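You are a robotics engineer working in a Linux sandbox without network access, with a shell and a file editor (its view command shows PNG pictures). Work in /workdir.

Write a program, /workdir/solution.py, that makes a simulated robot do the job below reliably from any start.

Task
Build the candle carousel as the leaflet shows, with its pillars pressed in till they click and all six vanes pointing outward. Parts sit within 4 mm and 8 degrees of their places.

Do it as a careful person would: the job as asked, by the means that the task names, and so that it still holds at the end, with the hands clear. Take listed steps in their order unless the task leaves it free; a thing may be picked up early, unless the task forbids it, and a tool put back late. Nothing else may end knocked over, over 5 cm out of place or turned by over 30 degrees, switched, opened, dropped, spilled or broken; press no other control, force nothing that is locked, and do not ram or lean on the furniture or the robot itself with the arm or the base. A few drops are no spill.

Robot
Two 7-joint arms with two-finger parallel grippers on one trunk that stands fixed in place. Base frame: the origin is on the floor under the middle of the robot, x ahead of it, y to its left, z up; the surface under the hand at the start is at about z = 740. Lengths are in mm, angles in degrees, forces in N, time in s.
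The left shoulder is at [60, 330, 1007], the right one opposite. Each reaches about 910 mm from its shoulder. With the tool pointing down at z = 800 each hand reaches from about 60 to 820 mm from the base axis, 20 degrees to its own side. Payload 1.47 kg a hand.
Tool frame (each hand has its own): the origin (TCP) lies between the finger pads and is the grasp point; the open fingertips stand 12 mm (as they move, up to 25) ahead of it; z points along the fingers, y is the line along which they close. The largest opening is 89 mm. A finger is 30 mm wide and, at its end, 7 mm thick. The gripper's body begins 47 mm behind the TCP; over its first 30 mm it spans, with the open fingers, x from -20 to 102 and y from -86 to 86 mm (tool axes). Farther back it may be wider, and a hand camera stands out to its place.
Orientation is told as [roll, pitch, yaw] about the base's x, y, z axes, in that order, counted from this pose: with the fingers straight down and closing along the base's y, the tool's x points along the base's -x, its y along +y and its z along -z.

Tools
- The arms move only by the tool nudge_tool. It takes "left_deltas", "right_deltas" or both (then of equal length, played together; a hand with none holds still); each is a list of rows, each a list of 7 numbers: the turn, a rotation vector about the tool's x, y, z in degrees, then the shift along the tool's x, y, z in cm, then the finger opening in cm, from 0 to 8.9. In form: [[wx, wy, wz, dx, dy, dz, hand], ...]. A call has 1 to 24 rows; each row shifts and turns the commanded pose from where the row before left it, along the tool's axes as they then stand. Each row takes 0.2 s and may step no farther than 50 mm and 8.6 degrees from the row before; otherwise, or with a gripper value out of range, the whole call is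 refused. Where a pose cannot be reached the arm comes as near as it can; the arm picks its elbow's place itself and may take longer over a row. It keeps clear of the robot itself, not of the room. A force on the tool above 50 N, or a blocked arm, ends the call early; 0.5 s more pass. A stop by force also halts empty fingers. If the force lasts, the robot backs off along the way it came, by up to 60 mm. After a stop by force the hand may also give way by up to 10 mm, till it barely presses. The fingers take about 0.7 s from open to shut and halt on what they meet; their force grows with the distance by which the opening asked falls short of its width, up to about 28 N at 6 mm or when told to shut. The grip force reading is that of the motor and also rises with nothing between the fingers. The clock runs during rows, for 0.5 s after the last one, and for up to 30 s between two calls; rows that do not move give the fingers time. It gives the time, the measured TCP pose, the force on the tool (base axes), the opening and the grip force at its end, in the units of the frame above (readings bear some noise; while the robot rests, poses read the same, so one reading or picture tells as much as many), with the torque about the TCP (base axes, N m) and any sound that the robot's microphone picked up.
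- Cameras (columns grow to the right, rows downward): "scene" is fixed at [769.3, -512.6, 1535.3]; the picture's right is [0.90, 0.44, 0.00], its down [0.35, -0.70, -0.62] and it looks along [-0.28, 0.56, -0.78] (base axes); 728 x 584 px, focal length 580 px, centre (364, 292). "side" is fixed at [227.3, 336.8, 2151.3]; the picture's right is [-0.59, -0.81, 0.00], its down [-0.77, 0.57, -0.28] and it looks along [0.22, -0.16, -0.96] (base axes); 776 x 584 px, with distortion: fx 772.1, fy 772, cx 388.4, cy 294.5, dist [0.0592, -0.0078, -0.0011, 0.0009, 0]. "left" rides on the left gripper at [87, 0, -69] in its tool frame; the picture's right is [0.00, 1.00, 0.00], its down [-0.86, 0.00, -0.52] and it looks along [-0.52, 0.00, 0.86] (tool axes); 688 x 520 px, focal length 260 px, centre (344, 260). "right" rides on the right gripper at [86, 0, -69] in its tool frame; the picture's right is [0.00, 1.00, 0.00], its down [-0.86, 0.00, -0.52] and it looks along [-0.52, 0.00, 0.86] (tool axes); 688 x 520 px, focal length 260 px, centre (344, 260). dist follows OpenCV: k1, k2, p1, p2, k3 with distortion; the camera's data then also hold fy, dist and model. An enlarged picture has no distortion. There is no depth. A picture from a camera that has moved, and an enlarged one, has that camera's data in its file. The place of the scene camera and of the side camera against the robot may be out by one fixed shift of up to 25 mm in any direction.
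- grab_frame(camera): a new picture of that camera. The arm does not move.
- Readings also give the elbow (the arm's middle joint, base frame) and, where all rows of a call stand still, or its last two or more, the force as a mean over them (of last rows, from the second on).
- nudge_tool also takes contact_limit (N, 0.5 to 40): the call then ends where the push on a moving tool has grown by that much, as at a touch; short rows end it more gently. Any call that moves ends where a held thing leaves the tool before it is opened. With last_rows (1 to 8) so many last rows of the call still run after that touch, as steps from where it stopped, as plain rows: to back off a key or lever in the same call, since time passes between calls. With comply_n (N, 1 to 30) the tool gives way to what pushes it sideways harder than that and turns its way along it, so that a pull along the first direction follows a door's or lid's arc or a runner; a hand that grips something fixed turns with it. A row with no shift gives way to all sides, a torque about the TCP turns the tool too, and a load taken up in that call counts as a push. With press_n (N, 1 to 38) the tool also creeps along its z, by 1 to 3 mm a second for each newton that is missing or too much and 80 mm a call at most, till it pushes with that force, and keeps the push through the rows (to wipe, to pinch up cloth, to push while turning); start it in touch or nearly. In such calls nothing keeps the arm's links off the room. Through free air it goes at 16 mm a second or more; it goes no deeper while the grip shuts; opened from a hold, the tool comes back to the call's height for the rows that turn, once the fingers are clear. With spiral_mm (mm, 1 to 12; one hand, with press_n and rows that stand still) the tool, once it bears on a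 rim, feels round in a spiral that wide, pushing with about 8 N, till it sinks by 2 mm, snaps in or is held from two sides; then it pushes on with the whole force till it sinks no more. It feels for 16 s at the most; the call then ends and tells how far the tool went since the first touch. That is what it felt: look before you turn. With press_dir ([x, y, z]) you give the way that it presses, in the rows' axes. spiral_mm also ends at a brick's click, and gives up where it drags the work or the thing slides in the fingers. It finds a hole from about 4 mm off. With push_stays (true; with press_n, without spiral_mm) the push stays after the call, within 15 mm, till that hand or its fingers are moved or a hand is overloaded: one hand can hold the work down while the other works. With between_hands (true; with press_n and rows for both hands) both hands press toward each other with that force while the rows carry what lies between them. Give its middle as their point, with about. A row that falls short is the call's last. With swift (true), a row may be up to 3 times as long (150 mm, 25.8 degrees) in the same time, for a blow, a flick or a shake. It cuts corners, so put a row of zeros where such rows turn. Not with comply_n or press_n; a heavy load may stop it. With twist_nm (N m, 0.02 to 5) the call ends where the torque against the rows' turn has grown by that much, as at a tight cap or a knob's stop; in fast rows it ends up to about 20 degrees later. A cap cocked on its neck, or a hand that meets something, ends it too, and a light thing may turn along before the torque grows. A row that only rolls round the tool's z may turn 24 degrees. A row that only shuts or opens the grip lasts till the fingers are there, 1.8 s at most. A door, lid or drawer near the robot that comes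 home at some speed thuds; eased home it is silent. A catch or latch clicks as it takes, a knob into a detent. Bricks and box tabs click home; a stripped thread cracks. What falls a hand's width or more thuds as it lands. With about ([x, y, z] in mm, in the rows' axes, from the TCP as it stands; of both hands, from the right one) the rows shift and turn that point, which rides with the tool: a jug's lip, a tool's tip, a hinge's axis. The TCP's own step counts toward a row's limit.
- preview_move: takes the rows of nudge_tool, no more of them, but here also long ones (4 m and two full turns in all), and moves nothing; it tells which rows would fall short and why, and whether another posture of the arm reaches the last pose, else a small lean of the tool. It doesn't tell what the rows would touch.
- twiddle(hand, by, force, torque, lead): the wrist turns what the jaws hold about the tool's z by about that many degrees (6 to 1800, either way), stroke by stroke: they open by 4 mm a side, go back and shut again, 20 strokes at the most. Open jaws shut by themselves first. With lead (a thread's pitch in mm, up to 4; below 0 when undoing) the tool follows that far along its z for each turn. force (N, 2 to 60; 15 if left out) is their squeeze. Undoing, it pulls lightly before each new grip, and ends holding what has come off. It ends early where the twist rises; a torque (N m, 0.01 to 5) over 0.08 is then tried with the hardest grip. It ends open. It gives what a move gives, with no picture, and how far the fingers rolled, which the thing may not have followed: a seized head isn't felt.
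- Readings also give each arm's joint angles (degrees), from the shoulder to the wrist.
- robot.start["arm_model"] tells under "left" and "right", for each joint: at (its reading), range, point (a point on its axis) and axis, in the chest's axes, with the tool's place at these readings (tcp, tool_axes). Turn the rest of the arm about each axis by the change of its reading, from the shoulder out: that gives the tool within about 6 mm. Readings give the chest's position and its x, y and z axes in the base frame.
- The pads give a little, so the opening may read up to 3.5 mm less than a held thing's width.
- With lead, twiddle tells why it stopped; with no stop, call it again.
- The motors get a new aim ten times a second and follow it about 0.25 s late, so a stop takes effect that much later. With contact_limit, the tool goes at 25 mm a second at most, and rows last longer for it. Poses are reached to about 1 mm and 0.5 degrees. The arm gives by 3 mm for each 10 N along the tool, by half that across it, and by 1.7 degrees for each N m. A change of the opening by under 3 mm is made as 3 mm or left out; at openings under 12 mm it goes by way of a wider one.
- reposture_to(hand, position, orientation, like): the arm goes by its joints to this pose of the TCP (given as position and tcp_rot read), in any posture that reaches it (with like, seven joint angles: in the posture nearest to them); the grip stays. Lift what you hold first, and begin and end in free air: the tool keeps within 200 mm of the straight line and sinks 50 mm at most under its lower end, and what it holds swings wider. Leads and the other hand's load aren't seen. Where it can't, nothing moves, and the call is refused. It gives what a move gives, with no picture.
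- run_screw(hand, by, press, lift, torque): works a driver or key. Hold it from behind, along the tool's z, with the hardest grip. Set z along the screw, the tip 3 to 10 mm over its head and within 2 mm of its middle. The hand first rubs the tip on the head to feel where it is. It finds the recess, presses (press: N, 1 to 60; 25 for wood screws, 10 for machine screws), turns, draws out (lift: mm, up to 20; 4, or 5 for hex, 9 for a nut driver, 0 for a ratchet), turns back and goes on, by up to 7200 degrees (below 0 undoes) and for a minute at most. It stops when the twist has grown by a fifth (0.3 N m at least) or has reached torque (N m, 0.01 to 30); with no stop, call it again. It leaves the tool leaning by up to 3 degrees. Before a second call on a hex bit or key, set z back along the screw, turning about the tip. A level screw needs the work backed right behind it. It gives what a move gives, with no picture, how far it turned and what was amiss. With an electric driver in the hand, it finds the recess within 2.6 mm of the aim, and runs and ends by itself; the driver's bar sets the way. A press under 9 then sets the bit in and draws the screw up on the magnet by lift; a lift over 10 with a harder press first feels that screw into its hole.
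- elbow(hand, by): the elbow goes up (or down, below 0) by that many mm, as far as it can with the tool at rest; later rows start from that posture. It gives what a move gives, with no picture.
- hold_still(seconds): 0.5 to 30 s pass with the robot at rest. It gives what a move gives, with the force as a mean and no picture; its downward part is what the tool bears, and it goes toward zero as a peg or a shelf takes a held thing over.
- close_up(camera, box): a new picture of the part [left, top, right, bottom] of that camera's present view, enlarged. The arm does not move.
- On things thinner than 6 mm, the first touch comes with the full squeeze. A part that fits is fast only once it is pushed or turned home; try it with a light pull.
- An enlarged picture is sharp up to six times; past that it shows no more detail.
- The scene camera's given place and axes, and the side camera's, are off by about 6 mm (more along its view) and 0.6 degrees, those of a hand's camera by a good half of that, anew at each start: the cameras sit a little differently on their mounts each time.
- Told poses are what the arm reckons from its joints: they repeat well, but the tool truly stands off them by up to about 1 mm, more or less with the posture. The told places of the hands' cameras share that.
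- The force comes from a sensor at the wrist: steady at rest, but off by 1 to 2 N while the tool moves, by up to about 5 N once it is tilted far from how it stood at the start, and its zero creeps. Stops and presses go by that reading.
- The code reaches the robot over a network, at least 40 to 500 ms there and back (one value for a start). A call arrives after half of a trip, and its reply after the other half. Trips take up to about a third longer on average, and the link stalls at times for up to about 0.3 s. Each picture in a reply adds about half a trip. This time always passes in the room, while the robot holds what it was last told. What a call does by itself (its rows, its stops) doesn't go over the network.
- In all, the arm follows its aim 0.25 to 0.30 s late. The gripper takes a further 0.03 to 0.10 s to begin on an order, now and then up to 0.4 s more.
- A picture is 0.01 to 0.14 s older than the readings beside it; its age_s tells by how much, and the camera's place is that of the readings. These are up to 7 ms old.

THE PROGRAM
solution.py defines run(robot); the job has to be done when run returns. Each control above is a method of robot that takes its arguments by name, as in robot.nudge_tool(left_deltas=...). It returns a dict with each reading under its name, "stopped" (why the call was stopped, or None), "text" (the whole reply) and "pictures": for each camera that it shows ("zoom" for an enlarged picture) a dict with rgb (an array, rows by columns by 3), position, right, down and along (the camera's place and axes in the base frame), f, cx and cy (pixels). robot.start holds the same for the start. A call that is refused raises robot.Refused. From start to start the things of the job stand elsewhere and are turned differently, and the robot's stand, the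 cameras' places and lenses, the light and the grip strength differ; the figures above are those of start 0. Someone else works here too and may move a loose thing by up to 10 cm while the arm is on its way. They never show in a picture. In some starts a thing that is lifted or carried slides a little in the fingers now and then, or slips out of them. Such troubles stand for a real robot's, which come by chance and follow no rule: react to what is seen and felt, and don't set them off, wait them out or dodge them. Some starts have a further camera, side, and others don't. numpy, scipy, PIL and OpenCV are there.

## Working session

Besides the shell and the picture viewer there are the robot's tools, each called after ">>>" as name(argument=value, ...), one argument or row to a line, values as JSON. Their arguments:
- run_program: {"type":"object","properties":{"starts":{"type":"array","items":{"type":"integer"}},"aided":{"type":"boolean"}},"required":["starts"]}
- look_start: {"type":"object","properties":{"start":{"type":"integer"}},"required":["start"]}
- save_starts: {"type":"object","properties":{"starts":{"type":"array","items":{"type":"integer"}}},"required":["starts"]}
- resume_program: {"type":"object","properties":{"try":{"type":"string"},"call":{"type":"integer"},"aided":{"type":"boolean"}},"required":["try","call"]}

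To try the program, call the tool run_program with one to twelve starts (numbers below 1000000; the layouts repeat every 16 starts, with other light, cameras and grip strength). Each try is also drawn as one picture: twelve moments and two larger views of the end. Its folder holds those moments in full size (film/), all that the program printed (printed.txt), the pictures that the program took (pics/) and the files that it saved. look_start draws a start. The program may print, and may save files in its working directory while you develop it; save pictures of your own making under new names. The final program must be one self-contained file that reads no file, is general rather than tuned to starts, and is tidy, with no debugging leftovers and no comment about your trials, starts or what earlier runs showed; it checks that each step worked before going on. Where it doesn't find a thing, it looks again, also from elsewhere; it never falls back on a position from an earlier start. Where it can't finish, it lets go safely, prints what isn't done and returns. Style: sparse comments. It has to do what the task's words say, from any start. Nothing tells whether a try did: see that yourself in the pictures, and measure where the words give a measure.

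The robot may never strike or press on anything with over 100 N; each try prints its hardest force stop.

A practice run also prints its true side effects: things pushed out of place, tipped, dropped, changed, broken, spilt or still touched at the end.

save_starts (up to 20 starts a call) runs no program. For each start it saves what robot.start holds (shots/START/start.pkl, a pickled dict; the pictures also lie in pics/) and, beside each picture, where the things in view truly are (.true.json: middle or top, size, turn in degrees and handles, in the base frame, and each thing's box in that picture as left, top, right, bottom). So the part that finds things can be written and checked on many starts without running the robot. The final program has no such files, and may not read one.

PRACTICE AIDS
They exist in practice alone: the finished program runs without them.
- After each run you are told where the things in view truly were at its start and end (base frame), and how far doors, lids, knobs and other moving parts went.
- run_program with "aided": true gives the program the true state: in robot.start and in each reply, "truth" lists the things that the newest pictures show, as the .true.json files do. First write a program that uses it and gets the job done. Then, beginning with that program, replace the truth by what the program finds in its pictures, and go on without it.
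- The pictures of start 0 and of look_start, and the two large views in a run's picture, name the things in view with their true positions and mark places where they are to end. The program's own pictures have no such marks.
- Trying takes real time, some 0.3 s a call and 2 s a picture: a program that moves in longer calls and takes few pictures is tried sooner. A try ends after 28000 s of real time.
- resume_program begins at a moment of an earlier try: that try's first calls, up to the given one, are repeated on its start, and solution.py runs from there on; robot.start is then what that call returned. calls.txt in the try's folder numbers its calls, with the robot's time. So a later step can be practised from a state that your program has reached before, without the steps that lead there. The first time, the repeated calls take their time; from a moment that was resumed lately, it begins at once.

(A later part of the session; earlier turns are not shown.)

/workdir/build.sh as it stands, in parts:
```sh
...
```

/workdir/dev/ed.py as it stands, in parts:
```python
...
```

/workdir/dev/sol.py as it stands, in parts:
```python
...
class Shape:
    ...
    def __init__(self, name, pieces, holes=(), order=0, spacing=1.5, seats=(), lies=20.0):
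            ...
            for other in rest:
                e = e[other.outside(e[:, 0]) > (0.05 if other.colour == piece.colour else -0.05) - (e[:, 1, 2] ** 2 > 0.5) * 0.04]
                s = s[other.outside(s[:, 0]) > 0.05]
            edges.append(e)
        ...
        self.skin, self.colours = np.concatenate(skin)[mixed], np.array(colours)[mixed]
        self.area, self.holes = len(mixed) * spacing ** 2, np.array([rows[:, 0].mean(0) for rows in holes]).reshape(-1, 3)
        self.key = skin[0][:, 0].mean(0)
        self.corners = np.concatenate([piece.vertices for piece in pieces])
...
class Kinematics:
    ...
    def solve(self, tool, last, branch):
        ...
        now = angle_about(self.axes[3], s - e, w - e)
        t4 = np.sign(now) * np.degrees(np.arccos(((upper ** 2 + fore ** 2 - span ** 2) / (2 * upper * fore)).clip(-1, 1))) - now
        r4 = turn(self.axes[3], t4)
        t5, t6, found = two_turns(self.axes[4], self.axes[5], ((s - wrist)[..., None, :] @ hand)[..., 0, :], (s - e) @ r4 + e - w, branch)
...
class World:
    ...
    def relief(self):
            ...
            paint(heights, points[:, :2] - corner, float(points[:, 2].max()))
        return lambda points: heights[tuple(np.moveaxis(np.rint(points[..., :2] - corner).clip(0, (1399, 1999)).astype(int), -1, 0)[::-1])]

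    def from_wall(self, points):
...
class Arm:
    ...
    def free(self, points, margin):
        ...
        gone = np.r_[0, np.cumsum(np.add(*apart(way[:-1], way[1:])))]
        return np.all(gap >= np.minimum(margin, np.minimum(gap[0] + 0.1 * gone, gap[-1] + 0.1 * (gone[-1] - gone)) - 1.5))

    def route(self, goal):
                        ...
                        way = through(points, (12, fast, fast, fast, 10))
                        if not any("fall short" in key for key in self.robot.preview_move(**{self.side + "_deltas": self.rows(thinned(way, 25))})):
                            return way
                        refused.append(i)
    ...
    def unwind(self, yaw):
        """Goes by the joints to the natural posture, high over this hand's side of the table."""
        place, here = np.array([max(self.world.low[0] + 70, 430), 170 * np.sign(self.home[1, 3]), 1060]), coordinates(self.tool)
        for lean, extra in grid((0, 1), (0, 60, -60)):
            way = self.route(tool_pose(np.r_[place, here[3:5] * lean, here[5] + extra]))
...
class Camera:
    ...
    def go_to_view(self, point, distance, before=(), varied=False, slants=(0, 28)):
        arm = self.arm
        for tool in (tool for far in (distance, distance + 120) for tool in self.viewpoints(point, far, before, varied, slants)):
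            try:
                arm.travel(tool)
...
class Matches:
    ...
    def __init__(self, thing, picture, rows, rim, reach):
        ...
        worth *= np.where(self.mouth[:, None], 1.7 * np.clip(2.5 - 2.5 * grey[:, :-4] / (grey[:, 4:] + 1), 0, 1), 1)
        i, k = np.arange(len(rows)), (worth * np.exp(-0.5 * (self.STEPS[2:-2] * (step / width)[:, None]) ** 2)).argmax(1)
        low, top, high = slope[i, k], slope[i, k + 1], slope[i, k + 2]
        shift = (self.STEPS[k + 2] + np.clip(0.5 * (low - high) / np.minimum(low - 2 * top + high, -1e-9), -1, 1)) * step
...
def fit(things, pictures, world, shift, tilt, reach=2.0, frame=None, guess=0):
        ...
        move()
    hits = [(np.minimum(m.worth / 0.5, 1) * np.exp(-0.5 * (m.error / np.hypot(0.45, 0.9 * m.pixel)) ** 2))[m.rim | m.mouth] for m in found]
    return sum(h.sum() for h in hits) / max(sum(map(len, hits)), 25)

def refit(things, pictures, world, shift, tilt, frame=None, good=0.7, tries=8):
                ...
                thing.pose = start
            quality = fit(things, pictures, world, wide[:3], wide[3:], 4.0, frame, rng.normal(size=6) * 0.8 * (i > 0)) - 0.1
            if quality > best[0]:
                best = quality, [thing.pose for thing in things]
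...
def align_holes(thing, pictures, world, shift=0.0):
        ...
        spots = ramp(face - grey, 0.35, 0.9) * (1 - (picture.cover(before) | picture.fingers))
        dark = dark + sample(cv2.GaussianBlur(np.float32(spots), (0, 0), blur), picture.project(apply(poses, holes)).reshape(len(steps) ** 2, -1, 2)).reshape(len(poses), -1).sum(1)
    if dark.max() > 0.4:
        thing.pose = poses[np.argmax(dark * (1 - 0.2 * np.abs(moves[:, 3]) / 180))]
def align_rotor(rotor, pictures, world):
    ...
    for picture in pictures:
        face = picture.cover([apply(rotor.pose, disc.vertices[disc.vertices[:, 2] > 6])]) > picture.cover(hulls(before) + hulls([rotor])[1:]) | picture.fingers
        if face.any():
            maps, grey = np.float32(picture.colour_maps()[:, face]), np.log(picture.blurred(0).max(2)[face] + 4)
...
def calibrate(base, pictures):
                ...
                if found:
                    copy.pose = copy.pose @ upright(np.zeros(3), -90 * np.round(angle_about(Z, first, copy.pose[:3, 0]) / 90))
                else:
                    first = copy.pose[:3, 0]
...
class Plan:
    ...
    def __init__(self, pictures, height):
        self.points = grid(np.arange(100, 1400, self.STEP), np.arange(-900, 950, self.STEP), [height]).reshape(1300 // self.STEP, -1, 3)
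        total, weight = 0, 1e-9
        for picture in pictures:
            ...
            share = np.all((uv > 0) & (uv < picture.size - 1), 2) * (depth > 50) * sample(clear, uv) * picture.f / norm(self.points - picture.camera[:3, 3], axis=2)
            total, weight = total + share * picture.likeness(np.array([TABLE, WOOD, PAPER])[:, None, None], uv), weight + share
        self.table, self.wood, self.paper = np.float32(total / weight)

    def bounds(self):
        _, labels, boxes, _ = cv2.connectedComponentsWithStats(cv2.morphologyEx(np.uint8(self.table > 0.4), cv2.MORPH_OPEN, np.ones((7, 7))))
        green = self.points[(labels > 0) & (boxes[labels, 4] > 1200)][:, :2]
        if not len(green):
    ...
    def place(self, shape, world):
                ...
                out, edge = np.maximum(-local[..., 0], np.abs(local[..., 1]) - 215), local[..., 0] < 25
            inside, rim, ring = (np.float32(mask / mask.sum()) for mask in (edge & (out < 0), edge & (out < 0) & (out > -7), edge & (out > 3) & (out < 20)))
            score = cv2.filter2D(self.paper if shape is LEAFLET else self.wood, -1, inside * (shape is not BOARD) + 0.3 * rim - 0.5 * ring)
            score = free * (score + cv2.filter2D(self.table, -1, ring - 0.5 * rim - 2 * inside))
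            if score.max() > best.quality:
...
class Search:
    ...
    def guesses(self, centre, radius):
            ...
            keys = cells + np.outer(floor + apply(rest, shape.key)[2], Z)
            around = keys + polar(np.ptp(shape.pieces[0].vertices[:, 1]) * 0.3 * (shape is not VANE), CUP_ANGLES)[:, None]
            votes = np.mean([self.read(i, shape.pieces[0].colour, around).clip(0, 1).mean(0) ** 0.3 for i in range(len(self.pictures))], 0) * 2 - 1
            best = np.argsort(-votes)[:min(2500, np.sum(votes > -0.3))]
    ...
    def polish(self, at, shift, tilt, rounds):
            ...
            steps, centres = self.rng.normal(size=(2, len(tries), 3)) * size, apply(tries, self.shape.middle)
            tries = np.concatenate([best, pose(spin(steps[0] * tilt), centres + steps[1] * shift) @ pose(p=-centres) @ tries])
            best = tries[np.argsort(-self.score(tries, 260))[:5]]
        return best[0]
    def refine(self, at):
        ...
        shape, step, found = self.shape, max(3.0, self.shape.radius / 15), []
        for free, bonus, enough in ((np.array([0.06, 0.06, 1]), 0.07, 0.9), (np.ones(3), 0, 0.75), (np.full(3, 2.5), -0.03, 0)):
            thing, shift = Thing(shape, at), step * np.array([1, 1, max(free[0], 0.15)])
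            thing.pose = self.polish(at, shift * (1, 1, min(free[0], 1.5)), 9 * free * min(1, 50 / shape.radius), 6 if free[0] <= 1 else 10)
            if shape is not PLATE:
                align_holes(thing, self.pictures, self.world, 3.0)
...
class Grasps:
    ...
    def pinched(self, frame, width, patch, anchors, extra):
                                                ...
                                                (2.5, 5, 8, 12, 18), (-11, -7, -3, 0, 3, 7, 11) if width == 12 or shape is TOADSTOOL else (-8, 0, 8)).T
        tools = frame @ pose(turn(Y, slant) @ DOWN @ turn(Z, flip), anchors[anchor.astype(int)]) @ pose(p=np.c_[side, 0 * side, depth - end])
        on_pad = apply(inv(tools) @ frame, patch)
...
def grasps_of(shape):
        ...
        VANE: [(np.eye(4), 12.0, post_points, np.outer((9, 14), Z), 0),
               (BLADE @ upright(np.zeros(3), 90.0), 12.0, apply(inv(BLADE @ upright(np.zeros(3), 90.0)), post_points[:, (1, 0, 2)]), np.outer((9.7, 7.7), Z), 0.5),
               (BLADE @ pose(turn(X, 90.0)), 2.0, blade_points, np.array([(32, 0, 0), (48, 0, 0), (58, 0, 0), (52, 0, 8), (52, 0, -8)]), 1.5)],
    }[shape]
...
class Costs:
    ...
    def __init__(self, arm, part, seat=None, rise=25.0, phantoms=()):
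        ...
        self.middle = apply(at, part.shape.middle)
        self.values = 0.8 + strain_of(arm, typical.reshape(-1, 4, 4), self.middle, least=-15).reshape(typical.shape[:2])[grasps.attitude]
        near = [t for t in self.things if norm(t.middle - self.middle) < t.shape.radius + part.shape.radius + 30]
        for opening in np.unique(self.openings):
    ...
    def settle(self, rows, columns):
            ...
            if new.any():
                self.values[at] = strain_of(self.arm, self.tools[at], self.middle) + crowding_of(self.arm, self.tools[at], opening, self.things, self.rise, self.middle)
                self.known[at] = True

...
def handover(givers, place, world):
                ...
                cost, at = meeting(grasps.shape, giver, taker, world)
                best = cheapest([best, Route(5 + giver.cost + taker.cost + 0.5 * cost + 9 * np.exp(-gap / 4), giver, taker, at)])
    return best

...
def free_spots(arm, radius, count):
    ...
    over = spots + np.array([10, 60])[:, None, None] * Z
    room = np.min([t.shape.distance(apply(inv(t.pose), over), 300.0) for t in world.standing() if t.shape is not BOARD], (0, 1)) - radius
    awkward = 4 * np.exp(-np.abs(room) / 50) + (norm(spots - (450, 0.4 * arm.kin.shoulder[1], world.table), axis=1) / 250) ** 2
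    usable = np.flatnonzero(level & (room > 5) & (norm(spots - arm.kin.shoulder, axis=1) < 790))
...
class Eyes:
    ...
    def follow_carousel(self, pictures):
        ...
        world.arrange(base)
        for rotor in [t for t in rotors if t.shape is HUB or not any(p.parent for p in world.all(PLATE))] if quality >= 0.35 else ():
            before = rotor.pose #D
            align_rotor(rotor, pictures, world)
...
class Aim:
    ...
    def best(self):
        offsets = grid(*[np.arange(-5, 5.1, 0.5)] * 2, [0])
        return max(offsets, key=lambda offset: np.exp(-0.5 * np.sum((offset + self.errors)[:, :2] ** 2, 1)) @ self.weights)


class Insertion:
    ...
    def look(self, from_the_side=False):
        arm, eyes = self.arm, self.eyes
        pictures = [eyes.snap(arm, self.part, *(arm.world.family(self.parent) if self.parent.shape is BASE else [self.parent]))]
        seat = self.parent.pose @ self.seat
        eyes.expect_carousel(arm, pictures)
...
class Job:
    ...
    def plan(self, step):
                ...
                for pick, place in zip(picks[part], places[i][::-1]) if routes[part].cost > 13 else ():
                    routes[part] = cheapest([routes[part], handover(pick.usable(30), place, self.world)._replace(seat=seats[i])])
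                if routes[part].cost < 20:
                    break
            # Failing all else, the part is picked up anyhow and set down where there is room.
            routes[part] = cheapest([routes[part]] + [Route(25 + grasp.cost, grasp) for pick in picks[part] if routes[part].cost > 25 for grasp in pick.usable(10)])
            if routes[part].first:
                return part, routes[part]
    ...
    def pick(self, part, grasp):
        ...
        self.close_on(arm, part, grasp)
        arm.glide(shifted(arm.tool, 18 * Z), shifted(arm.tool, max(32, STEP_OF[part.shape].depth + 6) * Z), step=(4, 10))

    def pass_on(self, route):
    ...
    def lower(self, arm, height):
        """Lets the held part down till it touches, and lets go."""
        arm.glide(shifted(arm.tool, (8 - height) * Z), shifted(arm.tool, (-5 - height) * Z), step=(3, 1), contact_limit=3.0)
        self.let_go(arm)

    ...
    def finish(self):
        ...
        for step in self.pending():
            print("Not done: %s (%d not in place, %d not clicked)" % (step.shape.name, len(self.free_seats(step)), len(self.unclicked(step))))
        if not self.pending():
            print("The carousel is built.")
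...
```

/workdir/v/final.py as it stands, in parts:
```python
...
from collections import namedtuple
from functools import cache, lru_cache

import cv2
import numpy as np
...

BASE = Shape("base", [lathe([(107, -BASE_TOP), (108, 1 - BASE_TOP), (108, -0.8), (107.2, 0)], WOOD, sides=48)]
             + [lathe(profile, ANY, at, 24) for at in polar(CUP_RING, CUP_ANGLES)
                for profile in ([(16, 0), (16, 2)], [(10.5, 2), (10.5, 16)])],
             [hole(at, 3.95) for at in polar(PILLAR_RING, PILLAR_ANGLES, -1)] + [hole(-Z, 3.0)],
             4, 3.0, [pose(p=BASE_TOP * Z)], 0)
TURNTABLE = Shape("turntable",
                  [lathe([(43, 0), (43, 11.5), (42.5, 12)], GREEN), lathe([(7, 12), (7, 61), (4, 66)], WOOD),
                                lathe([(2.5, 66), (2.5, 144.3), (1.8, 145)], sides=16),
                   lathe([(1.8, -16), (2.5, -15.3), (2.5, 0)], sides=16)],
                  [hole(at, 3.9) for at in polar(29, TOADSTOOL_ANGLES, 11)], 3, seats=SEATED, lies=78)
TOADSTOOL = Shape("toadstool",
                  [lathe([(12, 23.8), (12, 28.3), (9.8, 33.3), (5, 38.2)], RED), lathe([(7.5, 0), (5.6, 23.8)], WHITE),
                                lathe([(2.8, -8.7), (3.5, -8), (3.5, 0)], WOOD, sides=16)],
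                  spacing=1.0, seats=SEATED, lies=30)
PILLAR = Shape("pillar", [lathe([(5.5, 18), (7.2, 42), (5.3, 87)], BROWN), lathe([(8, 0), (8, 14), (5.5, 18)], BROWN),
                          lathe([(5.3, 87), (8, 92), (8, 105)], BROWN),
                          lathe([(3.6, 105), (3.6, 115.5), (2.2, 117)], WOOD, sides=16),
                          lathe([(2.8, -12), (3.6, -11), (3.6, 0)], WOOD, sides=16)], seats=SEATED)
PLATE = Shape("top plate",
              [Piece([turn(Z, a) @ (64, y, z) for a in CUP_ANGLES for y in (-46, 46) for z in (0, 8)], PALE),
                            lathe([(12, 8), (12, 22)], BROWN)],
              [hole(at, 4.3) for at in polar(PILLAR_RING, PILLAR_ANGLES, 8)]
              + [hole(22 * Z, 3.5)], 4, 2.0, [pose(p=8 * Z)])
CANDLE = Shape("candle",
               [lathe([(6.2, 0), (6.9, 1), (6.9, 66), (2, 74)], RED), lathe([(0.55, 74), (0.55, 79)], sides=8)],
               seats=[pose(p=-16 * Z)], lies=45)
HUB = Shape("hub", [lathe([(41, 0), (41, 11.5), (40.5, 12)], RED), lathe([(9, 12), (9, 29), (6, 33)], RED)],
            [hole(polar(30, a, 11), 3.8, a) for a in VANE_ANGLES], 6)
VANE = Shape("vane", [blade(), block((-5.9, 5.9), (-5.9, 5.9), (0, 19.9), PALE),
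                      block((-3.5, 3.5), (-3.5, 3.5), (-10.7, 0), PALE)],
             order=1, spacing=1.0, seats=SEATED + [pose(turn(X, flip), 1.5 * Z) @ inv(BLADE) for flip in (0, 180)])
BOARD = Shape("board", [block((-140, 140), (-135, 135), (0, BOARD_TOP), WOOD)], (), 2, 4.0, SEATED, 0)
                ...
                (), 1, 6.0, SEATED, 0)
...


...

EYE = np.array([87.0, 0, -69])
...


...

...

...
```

```bash
cd /workdir/dev && cp sol.py sol_before.py && python3 - <<'EOF'
from ed import *
# parts
sub('20_parts','''                e = e[other.outside(e[:, 0]) > (0.05 if other.colour == piece.colour else -0.05) - (e[:, 1, 2] ** 2 > 0.5) * 0.04]
''','''                least = (0.05 if other.colour == piece.colour else -0.05) - (e[:, 1, 2] ** 2 > 0.5) * 0.04
                e = e[other.outside(e[:, 0]) > least]
''')
sub('20_parts','''        self.area, self.holes = len(mixed) * spacing ** 2, np.array([rows[:, 0].mean(0) for rows in holes]).reshape(-1, 3)
''','''        self.area = len(mixed) * spacing ** 2
        self.holes = np.array([rows[:, 0].mean(0) for rows in holes]).reshape(-1, 3)
''')
cut('20_parts','BASE = Shape("base"',None,'''BASE = Shape(
    "base",
    [lathe([(107, -BASE_TOP), (108, 1 - BASE_TOP), (108, -0.8), (107.2, 0)], WOOD, sides=48)]
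    + [lathe(profile, ANY, at, 24) for at in polar(CUP_RING, CUP_ANGLES)
       for profile in ([(16, 0), (16, 2)], [(10.5, 2), (10.5, 16)])],
    [hole(at, 3.95) for at in polar(PILLAR_RING, PILLAR_ANGLES, -1)] + [hole(-Z, 3.0)],
    order=4, spacing=3.0, seats=[pose(p=BASE_TOP * Z)], lies=0)
TURNTABLE = Shape(
    "turntable",
    [lathe([(43, 0), (43, 11.5), (42.5, 12)], GREEN), lathe([(7, 12), (7, 61), (4, 66)], WOOD),
     lathe([(2.5, 66), (2.5, 144.3), (1.8, 145)], sides=16), lathe([(1.8, -16), (2.5, -15.3), (2.5, 0)], sides=16)],
    [hole(at, 3.9) for at in polar(29, TOADSTOOL_ANGLES, 11)],
    order=3, seats=SEATED, lies=78)
TOADSTOOL = Shape(
    "toadstool",
    [lathe([(12, 23.8), (12, 28.3), (9.8, 33.3), (5, 38.2)], RED), lathe([(7.5, 0), (5.6, 23.8)], WHITE),
     lathe([(2.8, -8.7), (3.5, -8), (3.5, 0)], WOOD, sides=16)],
    spacing=1.0, seats=SEATED, lies=30)
PILLAR = Shape(
    "pillar",
    [lathe([(5.5, 18), (7.2, 42), (5.3, 87)], BROWN), lathe([(8, 0), (8, 14), (5.5, 18)], BROWN),
     lathe([(5.3, 87), (8, 92), (8, 105)], BROWN), lathe([(3.6, 105), (3.6, 115.5), (2.2, 117)], WOOD, sides=16),
     lathe([(2.8, -12), (3.6, -11), (3.6, 0)], WOOD, sides=16)],
    seats=SEATED)
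PLATE = Shape(
    "top plate",
    [Piece([turn(Z, a) @ (64, y, z) for a in CUP_ANGLES for y in (-46, 46) for z in (0, 8)], PALE),
     lathe([(12, 8), (12, 22)], BROWN)],
    [hole(at, 4.3) for at in polar(PILLAR_RING, PILLAR_ANGLES, 8)] + [hole(22 * Z, 3.5)],
    order=4, spacing=2.0, seats=[pose(p=8 * Z)])
CANDLE = Shape(
    "candle",
    [lathe([(6.2, 0), (6.9, 1), (6.9, 66), (2, 74)], RED), lathe([(0.55, 74), (0.55, 79)], sides=8)],
    seats=[pose(p=-16 * Z)], lies=45)
HUB = Shape(
    "hub",
    [lathe([(41, 0), (41, 11.5), (40.5, 12)], RED), lathe([(9, 12), (9, 29), (6, 33)], RED)],
    [hole(polar(30, a, 11), 3.8, a) for a in VANE_ANGLES],
    order=6)
VANE = Shape(
    "vane",
    [blade(), block((-5.9, 5.9), (-5.9, 5.9), (0, 19.9), PALE), block((-3.5, 3.5), (-3.5, 3.5), (-10.7, 0), PALE)],
    order=1, spacing=1.0, seats=SEATED + [pose(turn(X, flip), 1.5 * Z) @ inv(BLADE) for flip in (0, 180)])
BOARD = Shape(
    "board", [block((-140, 140), (-135, 135), (0, BOARD_TOP), WOOD)],
    order=2, spacing=4.0, seats=SEATED, lies=0)
LEAFLET = Shape(
    "leaflet", [Piece(grid((0, 304), (-215, 215), (-3, 0)) @ turn(Y, -60.0).T, PAPER)],
    order=1, spacing=6.0, seats=SEATED, lies=0)
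CLUTTER = Shape(
    "things on a board", [block((-150, 150), (-150, 150), (0, 160), WOOD)],
    order=2, spacing=20.0, seats=SEATED, lies=0)
''')
sub('30_kin','''        t4 = np.sign(now) * np.degrees(np.arccos(((upper ** 2 + fore ** 2 - span ** 2) / (2 * upper * fore)).clip(-1, 1))) - now
''','''        cosine = (upper ** 2 + fore ** 2 - span ** 2) / (2 * upper * fore)
        t4 = np.sign(now) * np.degrees(np.arccos(cosine.clip(-1, 1))) - now
''')
sub('40_world','''        return lambda points: heights[tuple(np.moveaxis(np.rint(points[..., :2] - corner).clip(0, (1399, 1999)).astype(int), -1, 0)[::-1])]
''','''
        def under(points):
            cells = np.rint(points[..., :2] - corner).clip(0, (1399, 1999)).astype(int)
            return heights[cells[..., 1], cells[..., 0]]

        return under
''')
sub('50_arm','''The least gap of wrist and forearm from the things, and of the arm from the other, whose tool is at `other`.''','''The least gap of the forearm from the things, and of the arm from the other, whose tool is at `other`.''')
sub('50_arm','''        return np.all(gap >= np.minimum(margin, np.minimum(gap[0] + 0.1 * gone, gap[-1] + 0.1 * (gone[-1] - gone)) - 1.5))
''','''        from_ends = np.minimum(gap[0] + 0.1 * gone, gap[-1] + 0.1 * (gone[-1] - gone))
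        return np.all(gap >= np.minimum(margin, from_ends - 1.5))
''')
sub('50_arm','''                        if not any("fall short" in key for key in self.robot.preview_move(**{self.side + "_deltas": self.rows(thinned(way, 25))})):
''','''                        preview = self.robot.preview_move(**{self.side + "_deltas": self.rows(thinned(way, 25))})
                        if not any("fall short" in key for key in preview):
''')
sub('50_arm','''        place, here = np.array([max(self.world.low[0] + 70, 430), 170 * np.sign(self.home[1, 3]), 1060]), coordinates(self.tool)
''','''        place = np.array([max(self.world.low[0] + 70, 430), 170 * np.sign(self.home[1, 3]), 1060])
        here = coordinates(self.tool)
''')
sub('60_picture','''        for tool in (tool for far in (distance, distance + 120) for tool in self.viewpoints(point, far, before, varied, slants)):
''','''        choices = (self.viewpoints(point, far, before, varied, slants) for far in (distance, distance + 120))
        for tool in chain.from_iterable(choices):
''')
sub('10_geom','''from functools import cache, lru_cache
''','''from functools import cache, lru_cache
from itertools import chain
''')
sub('70_fit','''`shift` and `tilt` are the expected errors along and about the axes of `frame`; `guess` is the start, in units of these.''','''`shift` and `tilt` are the expected errors along and about the axes of `frame`; `guess` is the start in these units.''')
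sub('70_fit','''Turns a rotor till its holes and its load cover just those parts of its face that are black or of the load's colours.''','''Turns a rotor till its holes and its load cover the parts of its face that are black or of the load's colours.''')
sub('70_fit','''        i, k = np.arange(len(rows)), (worth * np.exp(-0.5 * (self.STEPS[2:-2] * (step / width)[:, None]) ** 2)).argmax(1)
''','''        nearness = np.exp(-0.5 * (self.STEPS[2:-2] * (step / width)[:, None]) ** 2)
        i, k = np.arange(len(rows)), (worth * nearness).argmax(1)
''')
sub('70_fit','''    hits = [(np.minimum(m.worth / 0.5, 1) * np.exp(-0.5 * (m.error / np.hypot(0.45, 0.9 * m.pixel)) ** 2))[m.rim | m.mouth] for m in found]
''','''    hits = [m.hits() for m in found]
''')
sub('70_fit','''* np.where(self.mouth, 2, 1)
''','''* np.where(self.mouth, 2, 1)

    def hits(self):
        close = np.exp(-0.5 * (self.error / np.hypot(0.45, 0.9 * self.pixel)) ** 2)
        return (np.minimum(self.worth / 0.5, 1) * close)[self.rim | self.mouth]
''')
sub('70_fit','''            quality = fit(things, pictures, world, wide[:3], wide[3:], 4.0, frame, rng.normal(size=6) * 0.8 * (i > 0)) - 0.1
''','''            guess = rng.normal(size=6) * 0.8 * (i > 0)
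            quality = fit(things, pictures, world, wide[:3], wide[3:], 4.0, frame, guess) - 0.1
''')
sub('70_fit','''        dark = dark + sample(cv2.GaussianBlur(np.float32(spots), (0, 0), blur), picture.project(apply(poses, holes)).reshape(len(steps) ** 2, -1, 2)).reshape(len(poses), -1).sum(1)
''','''        uv = picture.project(apply(poses, holes)).reshape(len(steps) ** 2, -1, 2)
        dark = dark + sample(cv2.GaussianBlur(np.float32(spots), (0, 0), blur), uv).reshape(len(poses), -1).sum(1)
''')
sub('70_fit','''        face = picture.cover([apply(rotor.pose, disc.vertices[disc.vertices[:, 2] > 6])]) > picture.cover(hulls(before) + hulls([rotor])[1:]) | picture.fingers
''','''        hidden = picture.cover(hulls(before) + hulls([rotor])[1:]) | picture.fingers
        face = picture.cover([apply(rotor.pose, disc.vertices[disc.vertices[:, 2] > 6])]) > hidden
''')
sub('70_fit','''                    copy.pose = copy.pose @ upright(np.zeros(3), -90 * np.round(angle_about(Z, first, copy.pose[:3, 0]) / 90))
''','''                    quarters = np.round(angle_about(Z, first, copy.pose[:3, 0]) / 90)
                    copy.pose = copy.pose @ upright(np.zeros(3), -90 * quarters)
''')
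sub('75_search','''        self.points = grid(np.arange(100, 1400, self.STEP), np.arange(-900, 950, self.STEP), [height]).reshape(1300 // self.STEP, -1, 3)
''','''        xs, ys = np.arange(100, 1400, self.STEP), np.arange(-900, 950, self.STEP)
        self.points = grid(xs, ys, [height]).reshape(len(xs), len(ys), 3)
''')
sub('75_search','''            total, weight = total + share * picture.likeness(np.array([TABLE, WOOD, PAPER])[:, None, None], uv), weight + share
''','''            total = total + share * picture.likeness(np.array([TABLE, WOOD, PAPER])[:, None, None], uv)
            weight = weight + share
''')
sub('75_search','''        _, labels, boxes, _ = cv2.connectedComponentsWithStats(cv2.morphologyEx(np.uint8(self.table > 0.4), cv2.MORPH_OPEN, np.ones((7, 7))))
''','''        patches = cv2.morphologyEx(np.uint8(self.table > 0.4), cv2.MORPH_OPEN, np.ones((7, 7)))
        _, labels, boxes, _ = cv2.connectedComponentsWithStats(patches)
''')
sub('75_search','''            inside, rim, ring = (np.float32(mask / mask.sum()) for mask in (edge & (out < 0), edge & (out < 0) & (out > -7), edge & (out > 3) & (out < 20)))
            score = cv2.filter2D(self.paper if shape is LEAFLET else self.wood, -1, inside * (shape is not BOARD) + 0.3 * rim - 0.5 * ring)
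''','''            masks = edge & (out < 0), edge & (out < 0) & (out > -7), edge & (out > 3) & (out < 20)
            inside, rim, ring = (np.float32(mask / mask.sum()) for mask in masks)
            own = self.paper if shape is LEAFLET else self.wood
            score = cv2.filter2D(own, -1, inside * (shape is not BOARD) + 0.3 * rim - 0.5 * ring)
''')
sub('75_search','''            around = keys + polar(np.ptp(shape.pieces[0].vertices[:, 1]) * 0.3 * (shape is not VANE), CUP_ANGLES)[:, None]
''','''            spread = np.ptp(shape.pieces[0].vertices[:, 1]) * 0.3 * (shape is not VANE)
            around = keys + polar(spread, CUP_ANGLES)[:, None]
''')
sub('75_search','''            tries = np.concatenate([best, pose(spin(steps[0] * tilt), centres + steps[1] * shift) @ pose(p=-centres) @ tries])
''','''            moves = pose(spin(steps[0] * tilt), centres + steps[1] * shift) @ pose(p=-centres)
            tries = np.concatenate([best, moves @ tries])
''')
sub('75_search','''        for free, bonus, enough in ((np.array([0.06, 0.06, 1]), 0.07, 0.9), (np.ones(3), 0, 0.75), (np.full(3, 2.5), -0.03, 0)):
''','''        stages = (np.array([0.06, 0.06, 1]), 0.07, 0.9), (np.ones(3), 0, 0.75), (np.full(3, 2.5), -0.03, 0)
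        for free, bonus, enough in stages:
''')
sub('75_search','''            thing.pose = self.polish(at, shift * (1, 1, min(free[0], 1.5)), 9 * free * min(1, 50 / shape.radius), 6 if free[0] <= 1 else 10)
''','''            tilt = 9 * free * min(1, 50 / shape.radius)
            thing.pose = self.polish(at, shift * (1, 1, min(free[0], 1.5)), tilt, 6 if free[0] <= 1 else 10)
''')
cut('80_grasps','''        anchor, slant, flip, depth, side = grid(''','''        tools = frame @''','''        slants, flips = [*range(0, 360, 15), -7, 7], (0, 180) if shape is VANE else [0]
        sides = (-11, -7, -3, 0, 3, 7, 11) if width == 12 or shape is TOADSTOOL else (-8, 0, 8)
        anchor, slant, flip, depth, side = grid(range(len(anchors)), slants, flips, (2.5, 5, 8, 12, 18), sides).T
''')
cut('80_grasps','''        for opening, back, points, least in [''','''        keep = keep[cost[keep] <''','''        wide = opening_for(width)
        tests = [(width + 1.6, 0, shape.sparse, 0.3), (width + 1.6, 0, shape.cloud[::2], 0.3)]
        for opening, back, points, least in tests + [(wide, back, shape.sparse, 2) for back in APPROACH[1:]]:
            gaps = box_distance(gripper_boxes(opening), apply(inv(backed(tools[keep], back)), points))
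            keep = keep[gaps.min(1) > least]
        gaps = shape.distance(apply(backed(tools[keep], tip(wide) - end), gripper_points(wide)), 3.0)
        keep = keep[gaps.min(1) > 1.5]
''')
sub('80_grasps','''               (BLADE @ upright(np.zeros(3), 90.0), 12.0, apply(inv(BLADE @ upright(np.zeros(3), 90.0)), post_points[:, (1, 0, 2)]), np.outer((9.7, 7.7), Z), 0.5),
''','''               (across, 12.0, apply(inv(across), post_points[:, (1, 0, 2)]), np.outer((9.7, 7.7), Z), 0.5),
''')
sub('80_grasps','''    pinches = {
''','''    across = BLADE @ upright(np.zeros(3), 90.0)
    pinches = {
''')
sub('80_grasps','''The cost of what stands near the gripper as it comes along its axis and rises with the part, or hides the point.''','''The cost of what stands near the gripper as it comes in and rises with the part, or hides the point.''')
sub('80_grasps','''A pose for the held part, best lying on a free patch with its top toward the shoulder, else back where it was taken.''','''A pose for the held part: best lying on a free patch with its top toward the shoulder, else where it was.''')
sub('80_grasps','''rise=25.0, phantoms=()):''','''rise=25.0):''')
sub('80_grasps','''(*arm.world.standing(part), *phantoms)''','''arm.world.standing(part)''')
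sub('80_grasps','''        self.values = 0.8 + strain_of(arm, typical.reshape(-1, 4, 4), self.middle, least=-15).reshape(typical.shape[:2])[grasps.attitude]
''','''        strains = strain_of(arm, typical.reshape(-1, 4, 4), self.middle, least=-15)
        self.values = 0.8 + strains.reshape(typical.shape[:2])[grasps.attitude]
''')
sub('80_grasps','''                self.values[at] = strain_of(self.arm, self.tools[at], self.middle) + crowding_of(self.arm, self.tools[at], opening, self.things, self.rise, self.middle)
''','''                crowding = crowding_of(self.arm, self.tools[at], opening, self.things, self.rise, self.middle)
                self.values[at] = strain_of(self.arm, self.tools[at], self.middle) + crowding
''')
sub('80_grasps','''                best = cheapest([best, Route(5 + giver.cost + taker.cost + 0.5 * cost + 9 * np.exp(-gap / 4), giver, taker, at)])
''','''                total = 5 + giver.cost + taker.cost + 0.5 * cost + 9 * np.exp(-gap / 4)
                best = cheapest([best, Route(total, giver, taker, at)])
''')
sub('80_grasps','''    room = np.min([t.shape.distance(apply(inv(t.pose), over), 300.0) for t in world.standing() if t.shape is not BOARD], (0, 1)) - radius
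''','''    things = [t for t in world.standing() if t.shape is not BOARD]
    room = np.min([t.shape.distance(apply(inv(t.pose), over), 300.0) for t in things], (0, 1)) - radius
''')
sub('80_grasps','''    for i in np.r_[np.argsort(cost)[:150], np.arange(len(spot), len(poses))]:
        opening = opening_for(arm.grasp.width, True)
        if np.isfinite(cost[i]) and crowding_of(arm, tools[i, None], opening, arm.world.standing(), 35.0, middles[i])[0] < 12:
''','''    opening, things = opening_for(arm.grasp.width, True), arm.world.standing()
    for i in np.r_[np.argsort(cost)[:150], np.arange(len(spot), len(poses))]:
        if np.isfinite(cost[i]) and crowding_of(arm, tools[i, None], opening, things, 35.0, middles[i])[0] < 12:
''')
sub('88_eyes','''Finds the base, the boards, the leaflet and the loose parts; the first time it also calibrates the cameras.''','''Finds the base, the boards, the leaflet and the loose parts; the first time, it calibrates the cameras.''')
sub('88_eyes','''        for rotor in [t for t in rotors if t.shape is HUB or not any(p.parent for p in world.all(PLATE))] if quality >= 0.35 else ():
''','''        roofed = any(plate.parent for plate in world.all(PLATE))
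        for rotor in [t for t in rotors if quality >= 0.35 and (t.shape is HUB or not roofed)]:
''')
sub('90_job','''        return max(offsets, key=lambda offset: np.exp(-0.5 * np.sum((offset + self.errors)[:, :2] ** 2, 1)) @ self.weights)
''','''        chances = [np.exp(-0.5 * np.sum((offset + self.errors)[:, :2] ** 2, 1)) @ self.weights for offset in offsets]
        return offsets[np.argmax(chances)]
''')
sub('90_job','''        pictures = [eyes.snap(arm, self.part, *(arm.world.family(self.parent) if self.parent.shape is BASE else [self.parent]))]
''','''        under = arm.world.family(self.parent) if self.parent.shape is BASE else [self.parent]
        pictures = [eyes.snap(arm, self.part, *under)]
''')
sub('90_job','''                    routes[part] = cheapest([routes[part], handover(pick.usable(30), place, self.world)._replace(seat=seats[i])])
''','''                    passed = handover(pick.usable(30), place, self.world)
                    routes[part] = cheapest([routes[part], passed._replace(seat=seats[i])])
''')
sub('90_job','''            routes[part] = cheapest([routes[part]] + [Route(25 + grasp.cost, grasp) for pick in picks[part] if routes[part].cost > 25 for grasp in pick.usable(10)])
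''','''            if routes[part].cost > 25:
                anyhow = [Route(25 + grasp.cost, grasp) for pick in picks[part] for grasp in pick.usable(10)]
                routes[part] = cheapest([routes[part], *anyhow])
''')
sub('90_job','''        arm.glide(shifted(arm.tool, 18 * Z), shifted(arm.tool, max(32, STEP_OF[part.shape].depth + 6) * Z), step=(4, 10))
''','''        clear = max(32, STEP_OF[part.shape].depth + 6)
        arm.glide(shifted(arm.tool, 18 * Z), shifted(arm.tool, clear * Z), step=(4, 10))
''')
sub('90_job','''        arm.glide(shifted(arm.tool, (8 - height) * Z), shifted(arm.tool, (-5 - height) * Z), step=(3, 1), contact_limit=3.0)
''','''        arm.glide(*(shifted(arm.tool, (z - height) * Z) for z in (8, -5)), step=(3, 1), contact_limit=3.0)
''')
sub('90_job','''            print("Not done: %s (%d not in place, %d not clicked)" % (step.shape.name, len(self.free_seats(step)), len(self.unclicked(step))))
''','''            counts = len(self.free_seats(step)), len(self.unclicked(step))
            print("Not done: %s (%d not in place, %d not clicked)" % (step.shape.name, *counts))
''')
EOF
cd .. && grep -n phantoms src/*; ./build.sh dev/rec.py && python3 dev/final.py v/final.py && cd dev && export OPENBLAS_NUM_THREADS=1 && python3 - <<'EOF'
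import sol, sol_before as old, numpy as np
for n in 'BASE TURNTABLE TOADSTOOL PILLAR PLATE CANDLE HUB VANE BOARD LEAFLET CLUTTER'.split():
    a,b=getattr(sol,n),getattr(old,n)
    assert all(np.array_equal(getattr(a,k),getattr(b,k)) for k in 'edges skin colours rests holes cloud area order'.split()),n
    if a in sol.STEP_OF:
        g,h=sol.grasps_of(a),old.grasps_of(b); assert np.array_equal(g.tools,h.tools) and np.array_equal(g.costs,h.costs),n
print('shapes and grasps identical')
EOF
timeout 400 python3 t21.py '022'
```

```text
2296 lines, longest 120 over 140: 0
shapes and grasps identical
022_start31 12s | pl 88 | tu 88 | hu 87 | pi 90 | ca 90 | to 91 | va 90
022_start32 13s | pl 94 | tu 76 | hu 89 | pi 91 | ca 91 | to 88 | va 89
022_start34 15s | pl 93 | tu 87 | hu 88 | pi 92 | ca 91 | to 86 | va 81
022_start36 20s | pl 91 | tu 82 | hu 85 | pi 81 | ca 81 | to 81 | va 87
022_start37 21s | pl 94 | tu 85 | hu 88 | pi 90 | ca 85 | to 79 | va 81
022_start39 15s | pl 97 | tu 88 | hu 88 | pi 89 | ca 94 | to 89 | va 77(e3 t66/74)
```

```bash
cd /workdir && python3 dev/final.py solution.py && cp solution.py keep/final_024.py && cp -r src src_024 && md5sum solution.py && grep -n "debug\|TEST\|open(\|pickle\|truth" solution.py; grep -n "#" solution.py | grep -v "# -----"
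```

```text
2296 lines, longest 120 over 140: 0
5595392c78a204410c264f8fdec92b9e  solution.py
1025:        # The seventh unknown lets all outlines seem a little too wide or too narrow.
1236:                # The shadows of what stands on the base make the rest of it seem pale.
1310:            # Only a part that stands upright can reach down into a hole.
1703:# A shape, the shape that it sits on, its seats there, how far it goes down from the first touch, and how high it may
1704:# stop and still count as in. A rotor tips under a peg that lands beside the hole, which leaves less slack.
1716:# After these steps, all parts of these shapes are looked over once more.
2040:        # The last two come of reckoning with pictures or choices that turn out to be empty.
2073:            # Failing all else, the part is picked up anyhow and set down where there is room.
2207:        # One that stands at its full depth under the hardest push twice over has clicked already.
```

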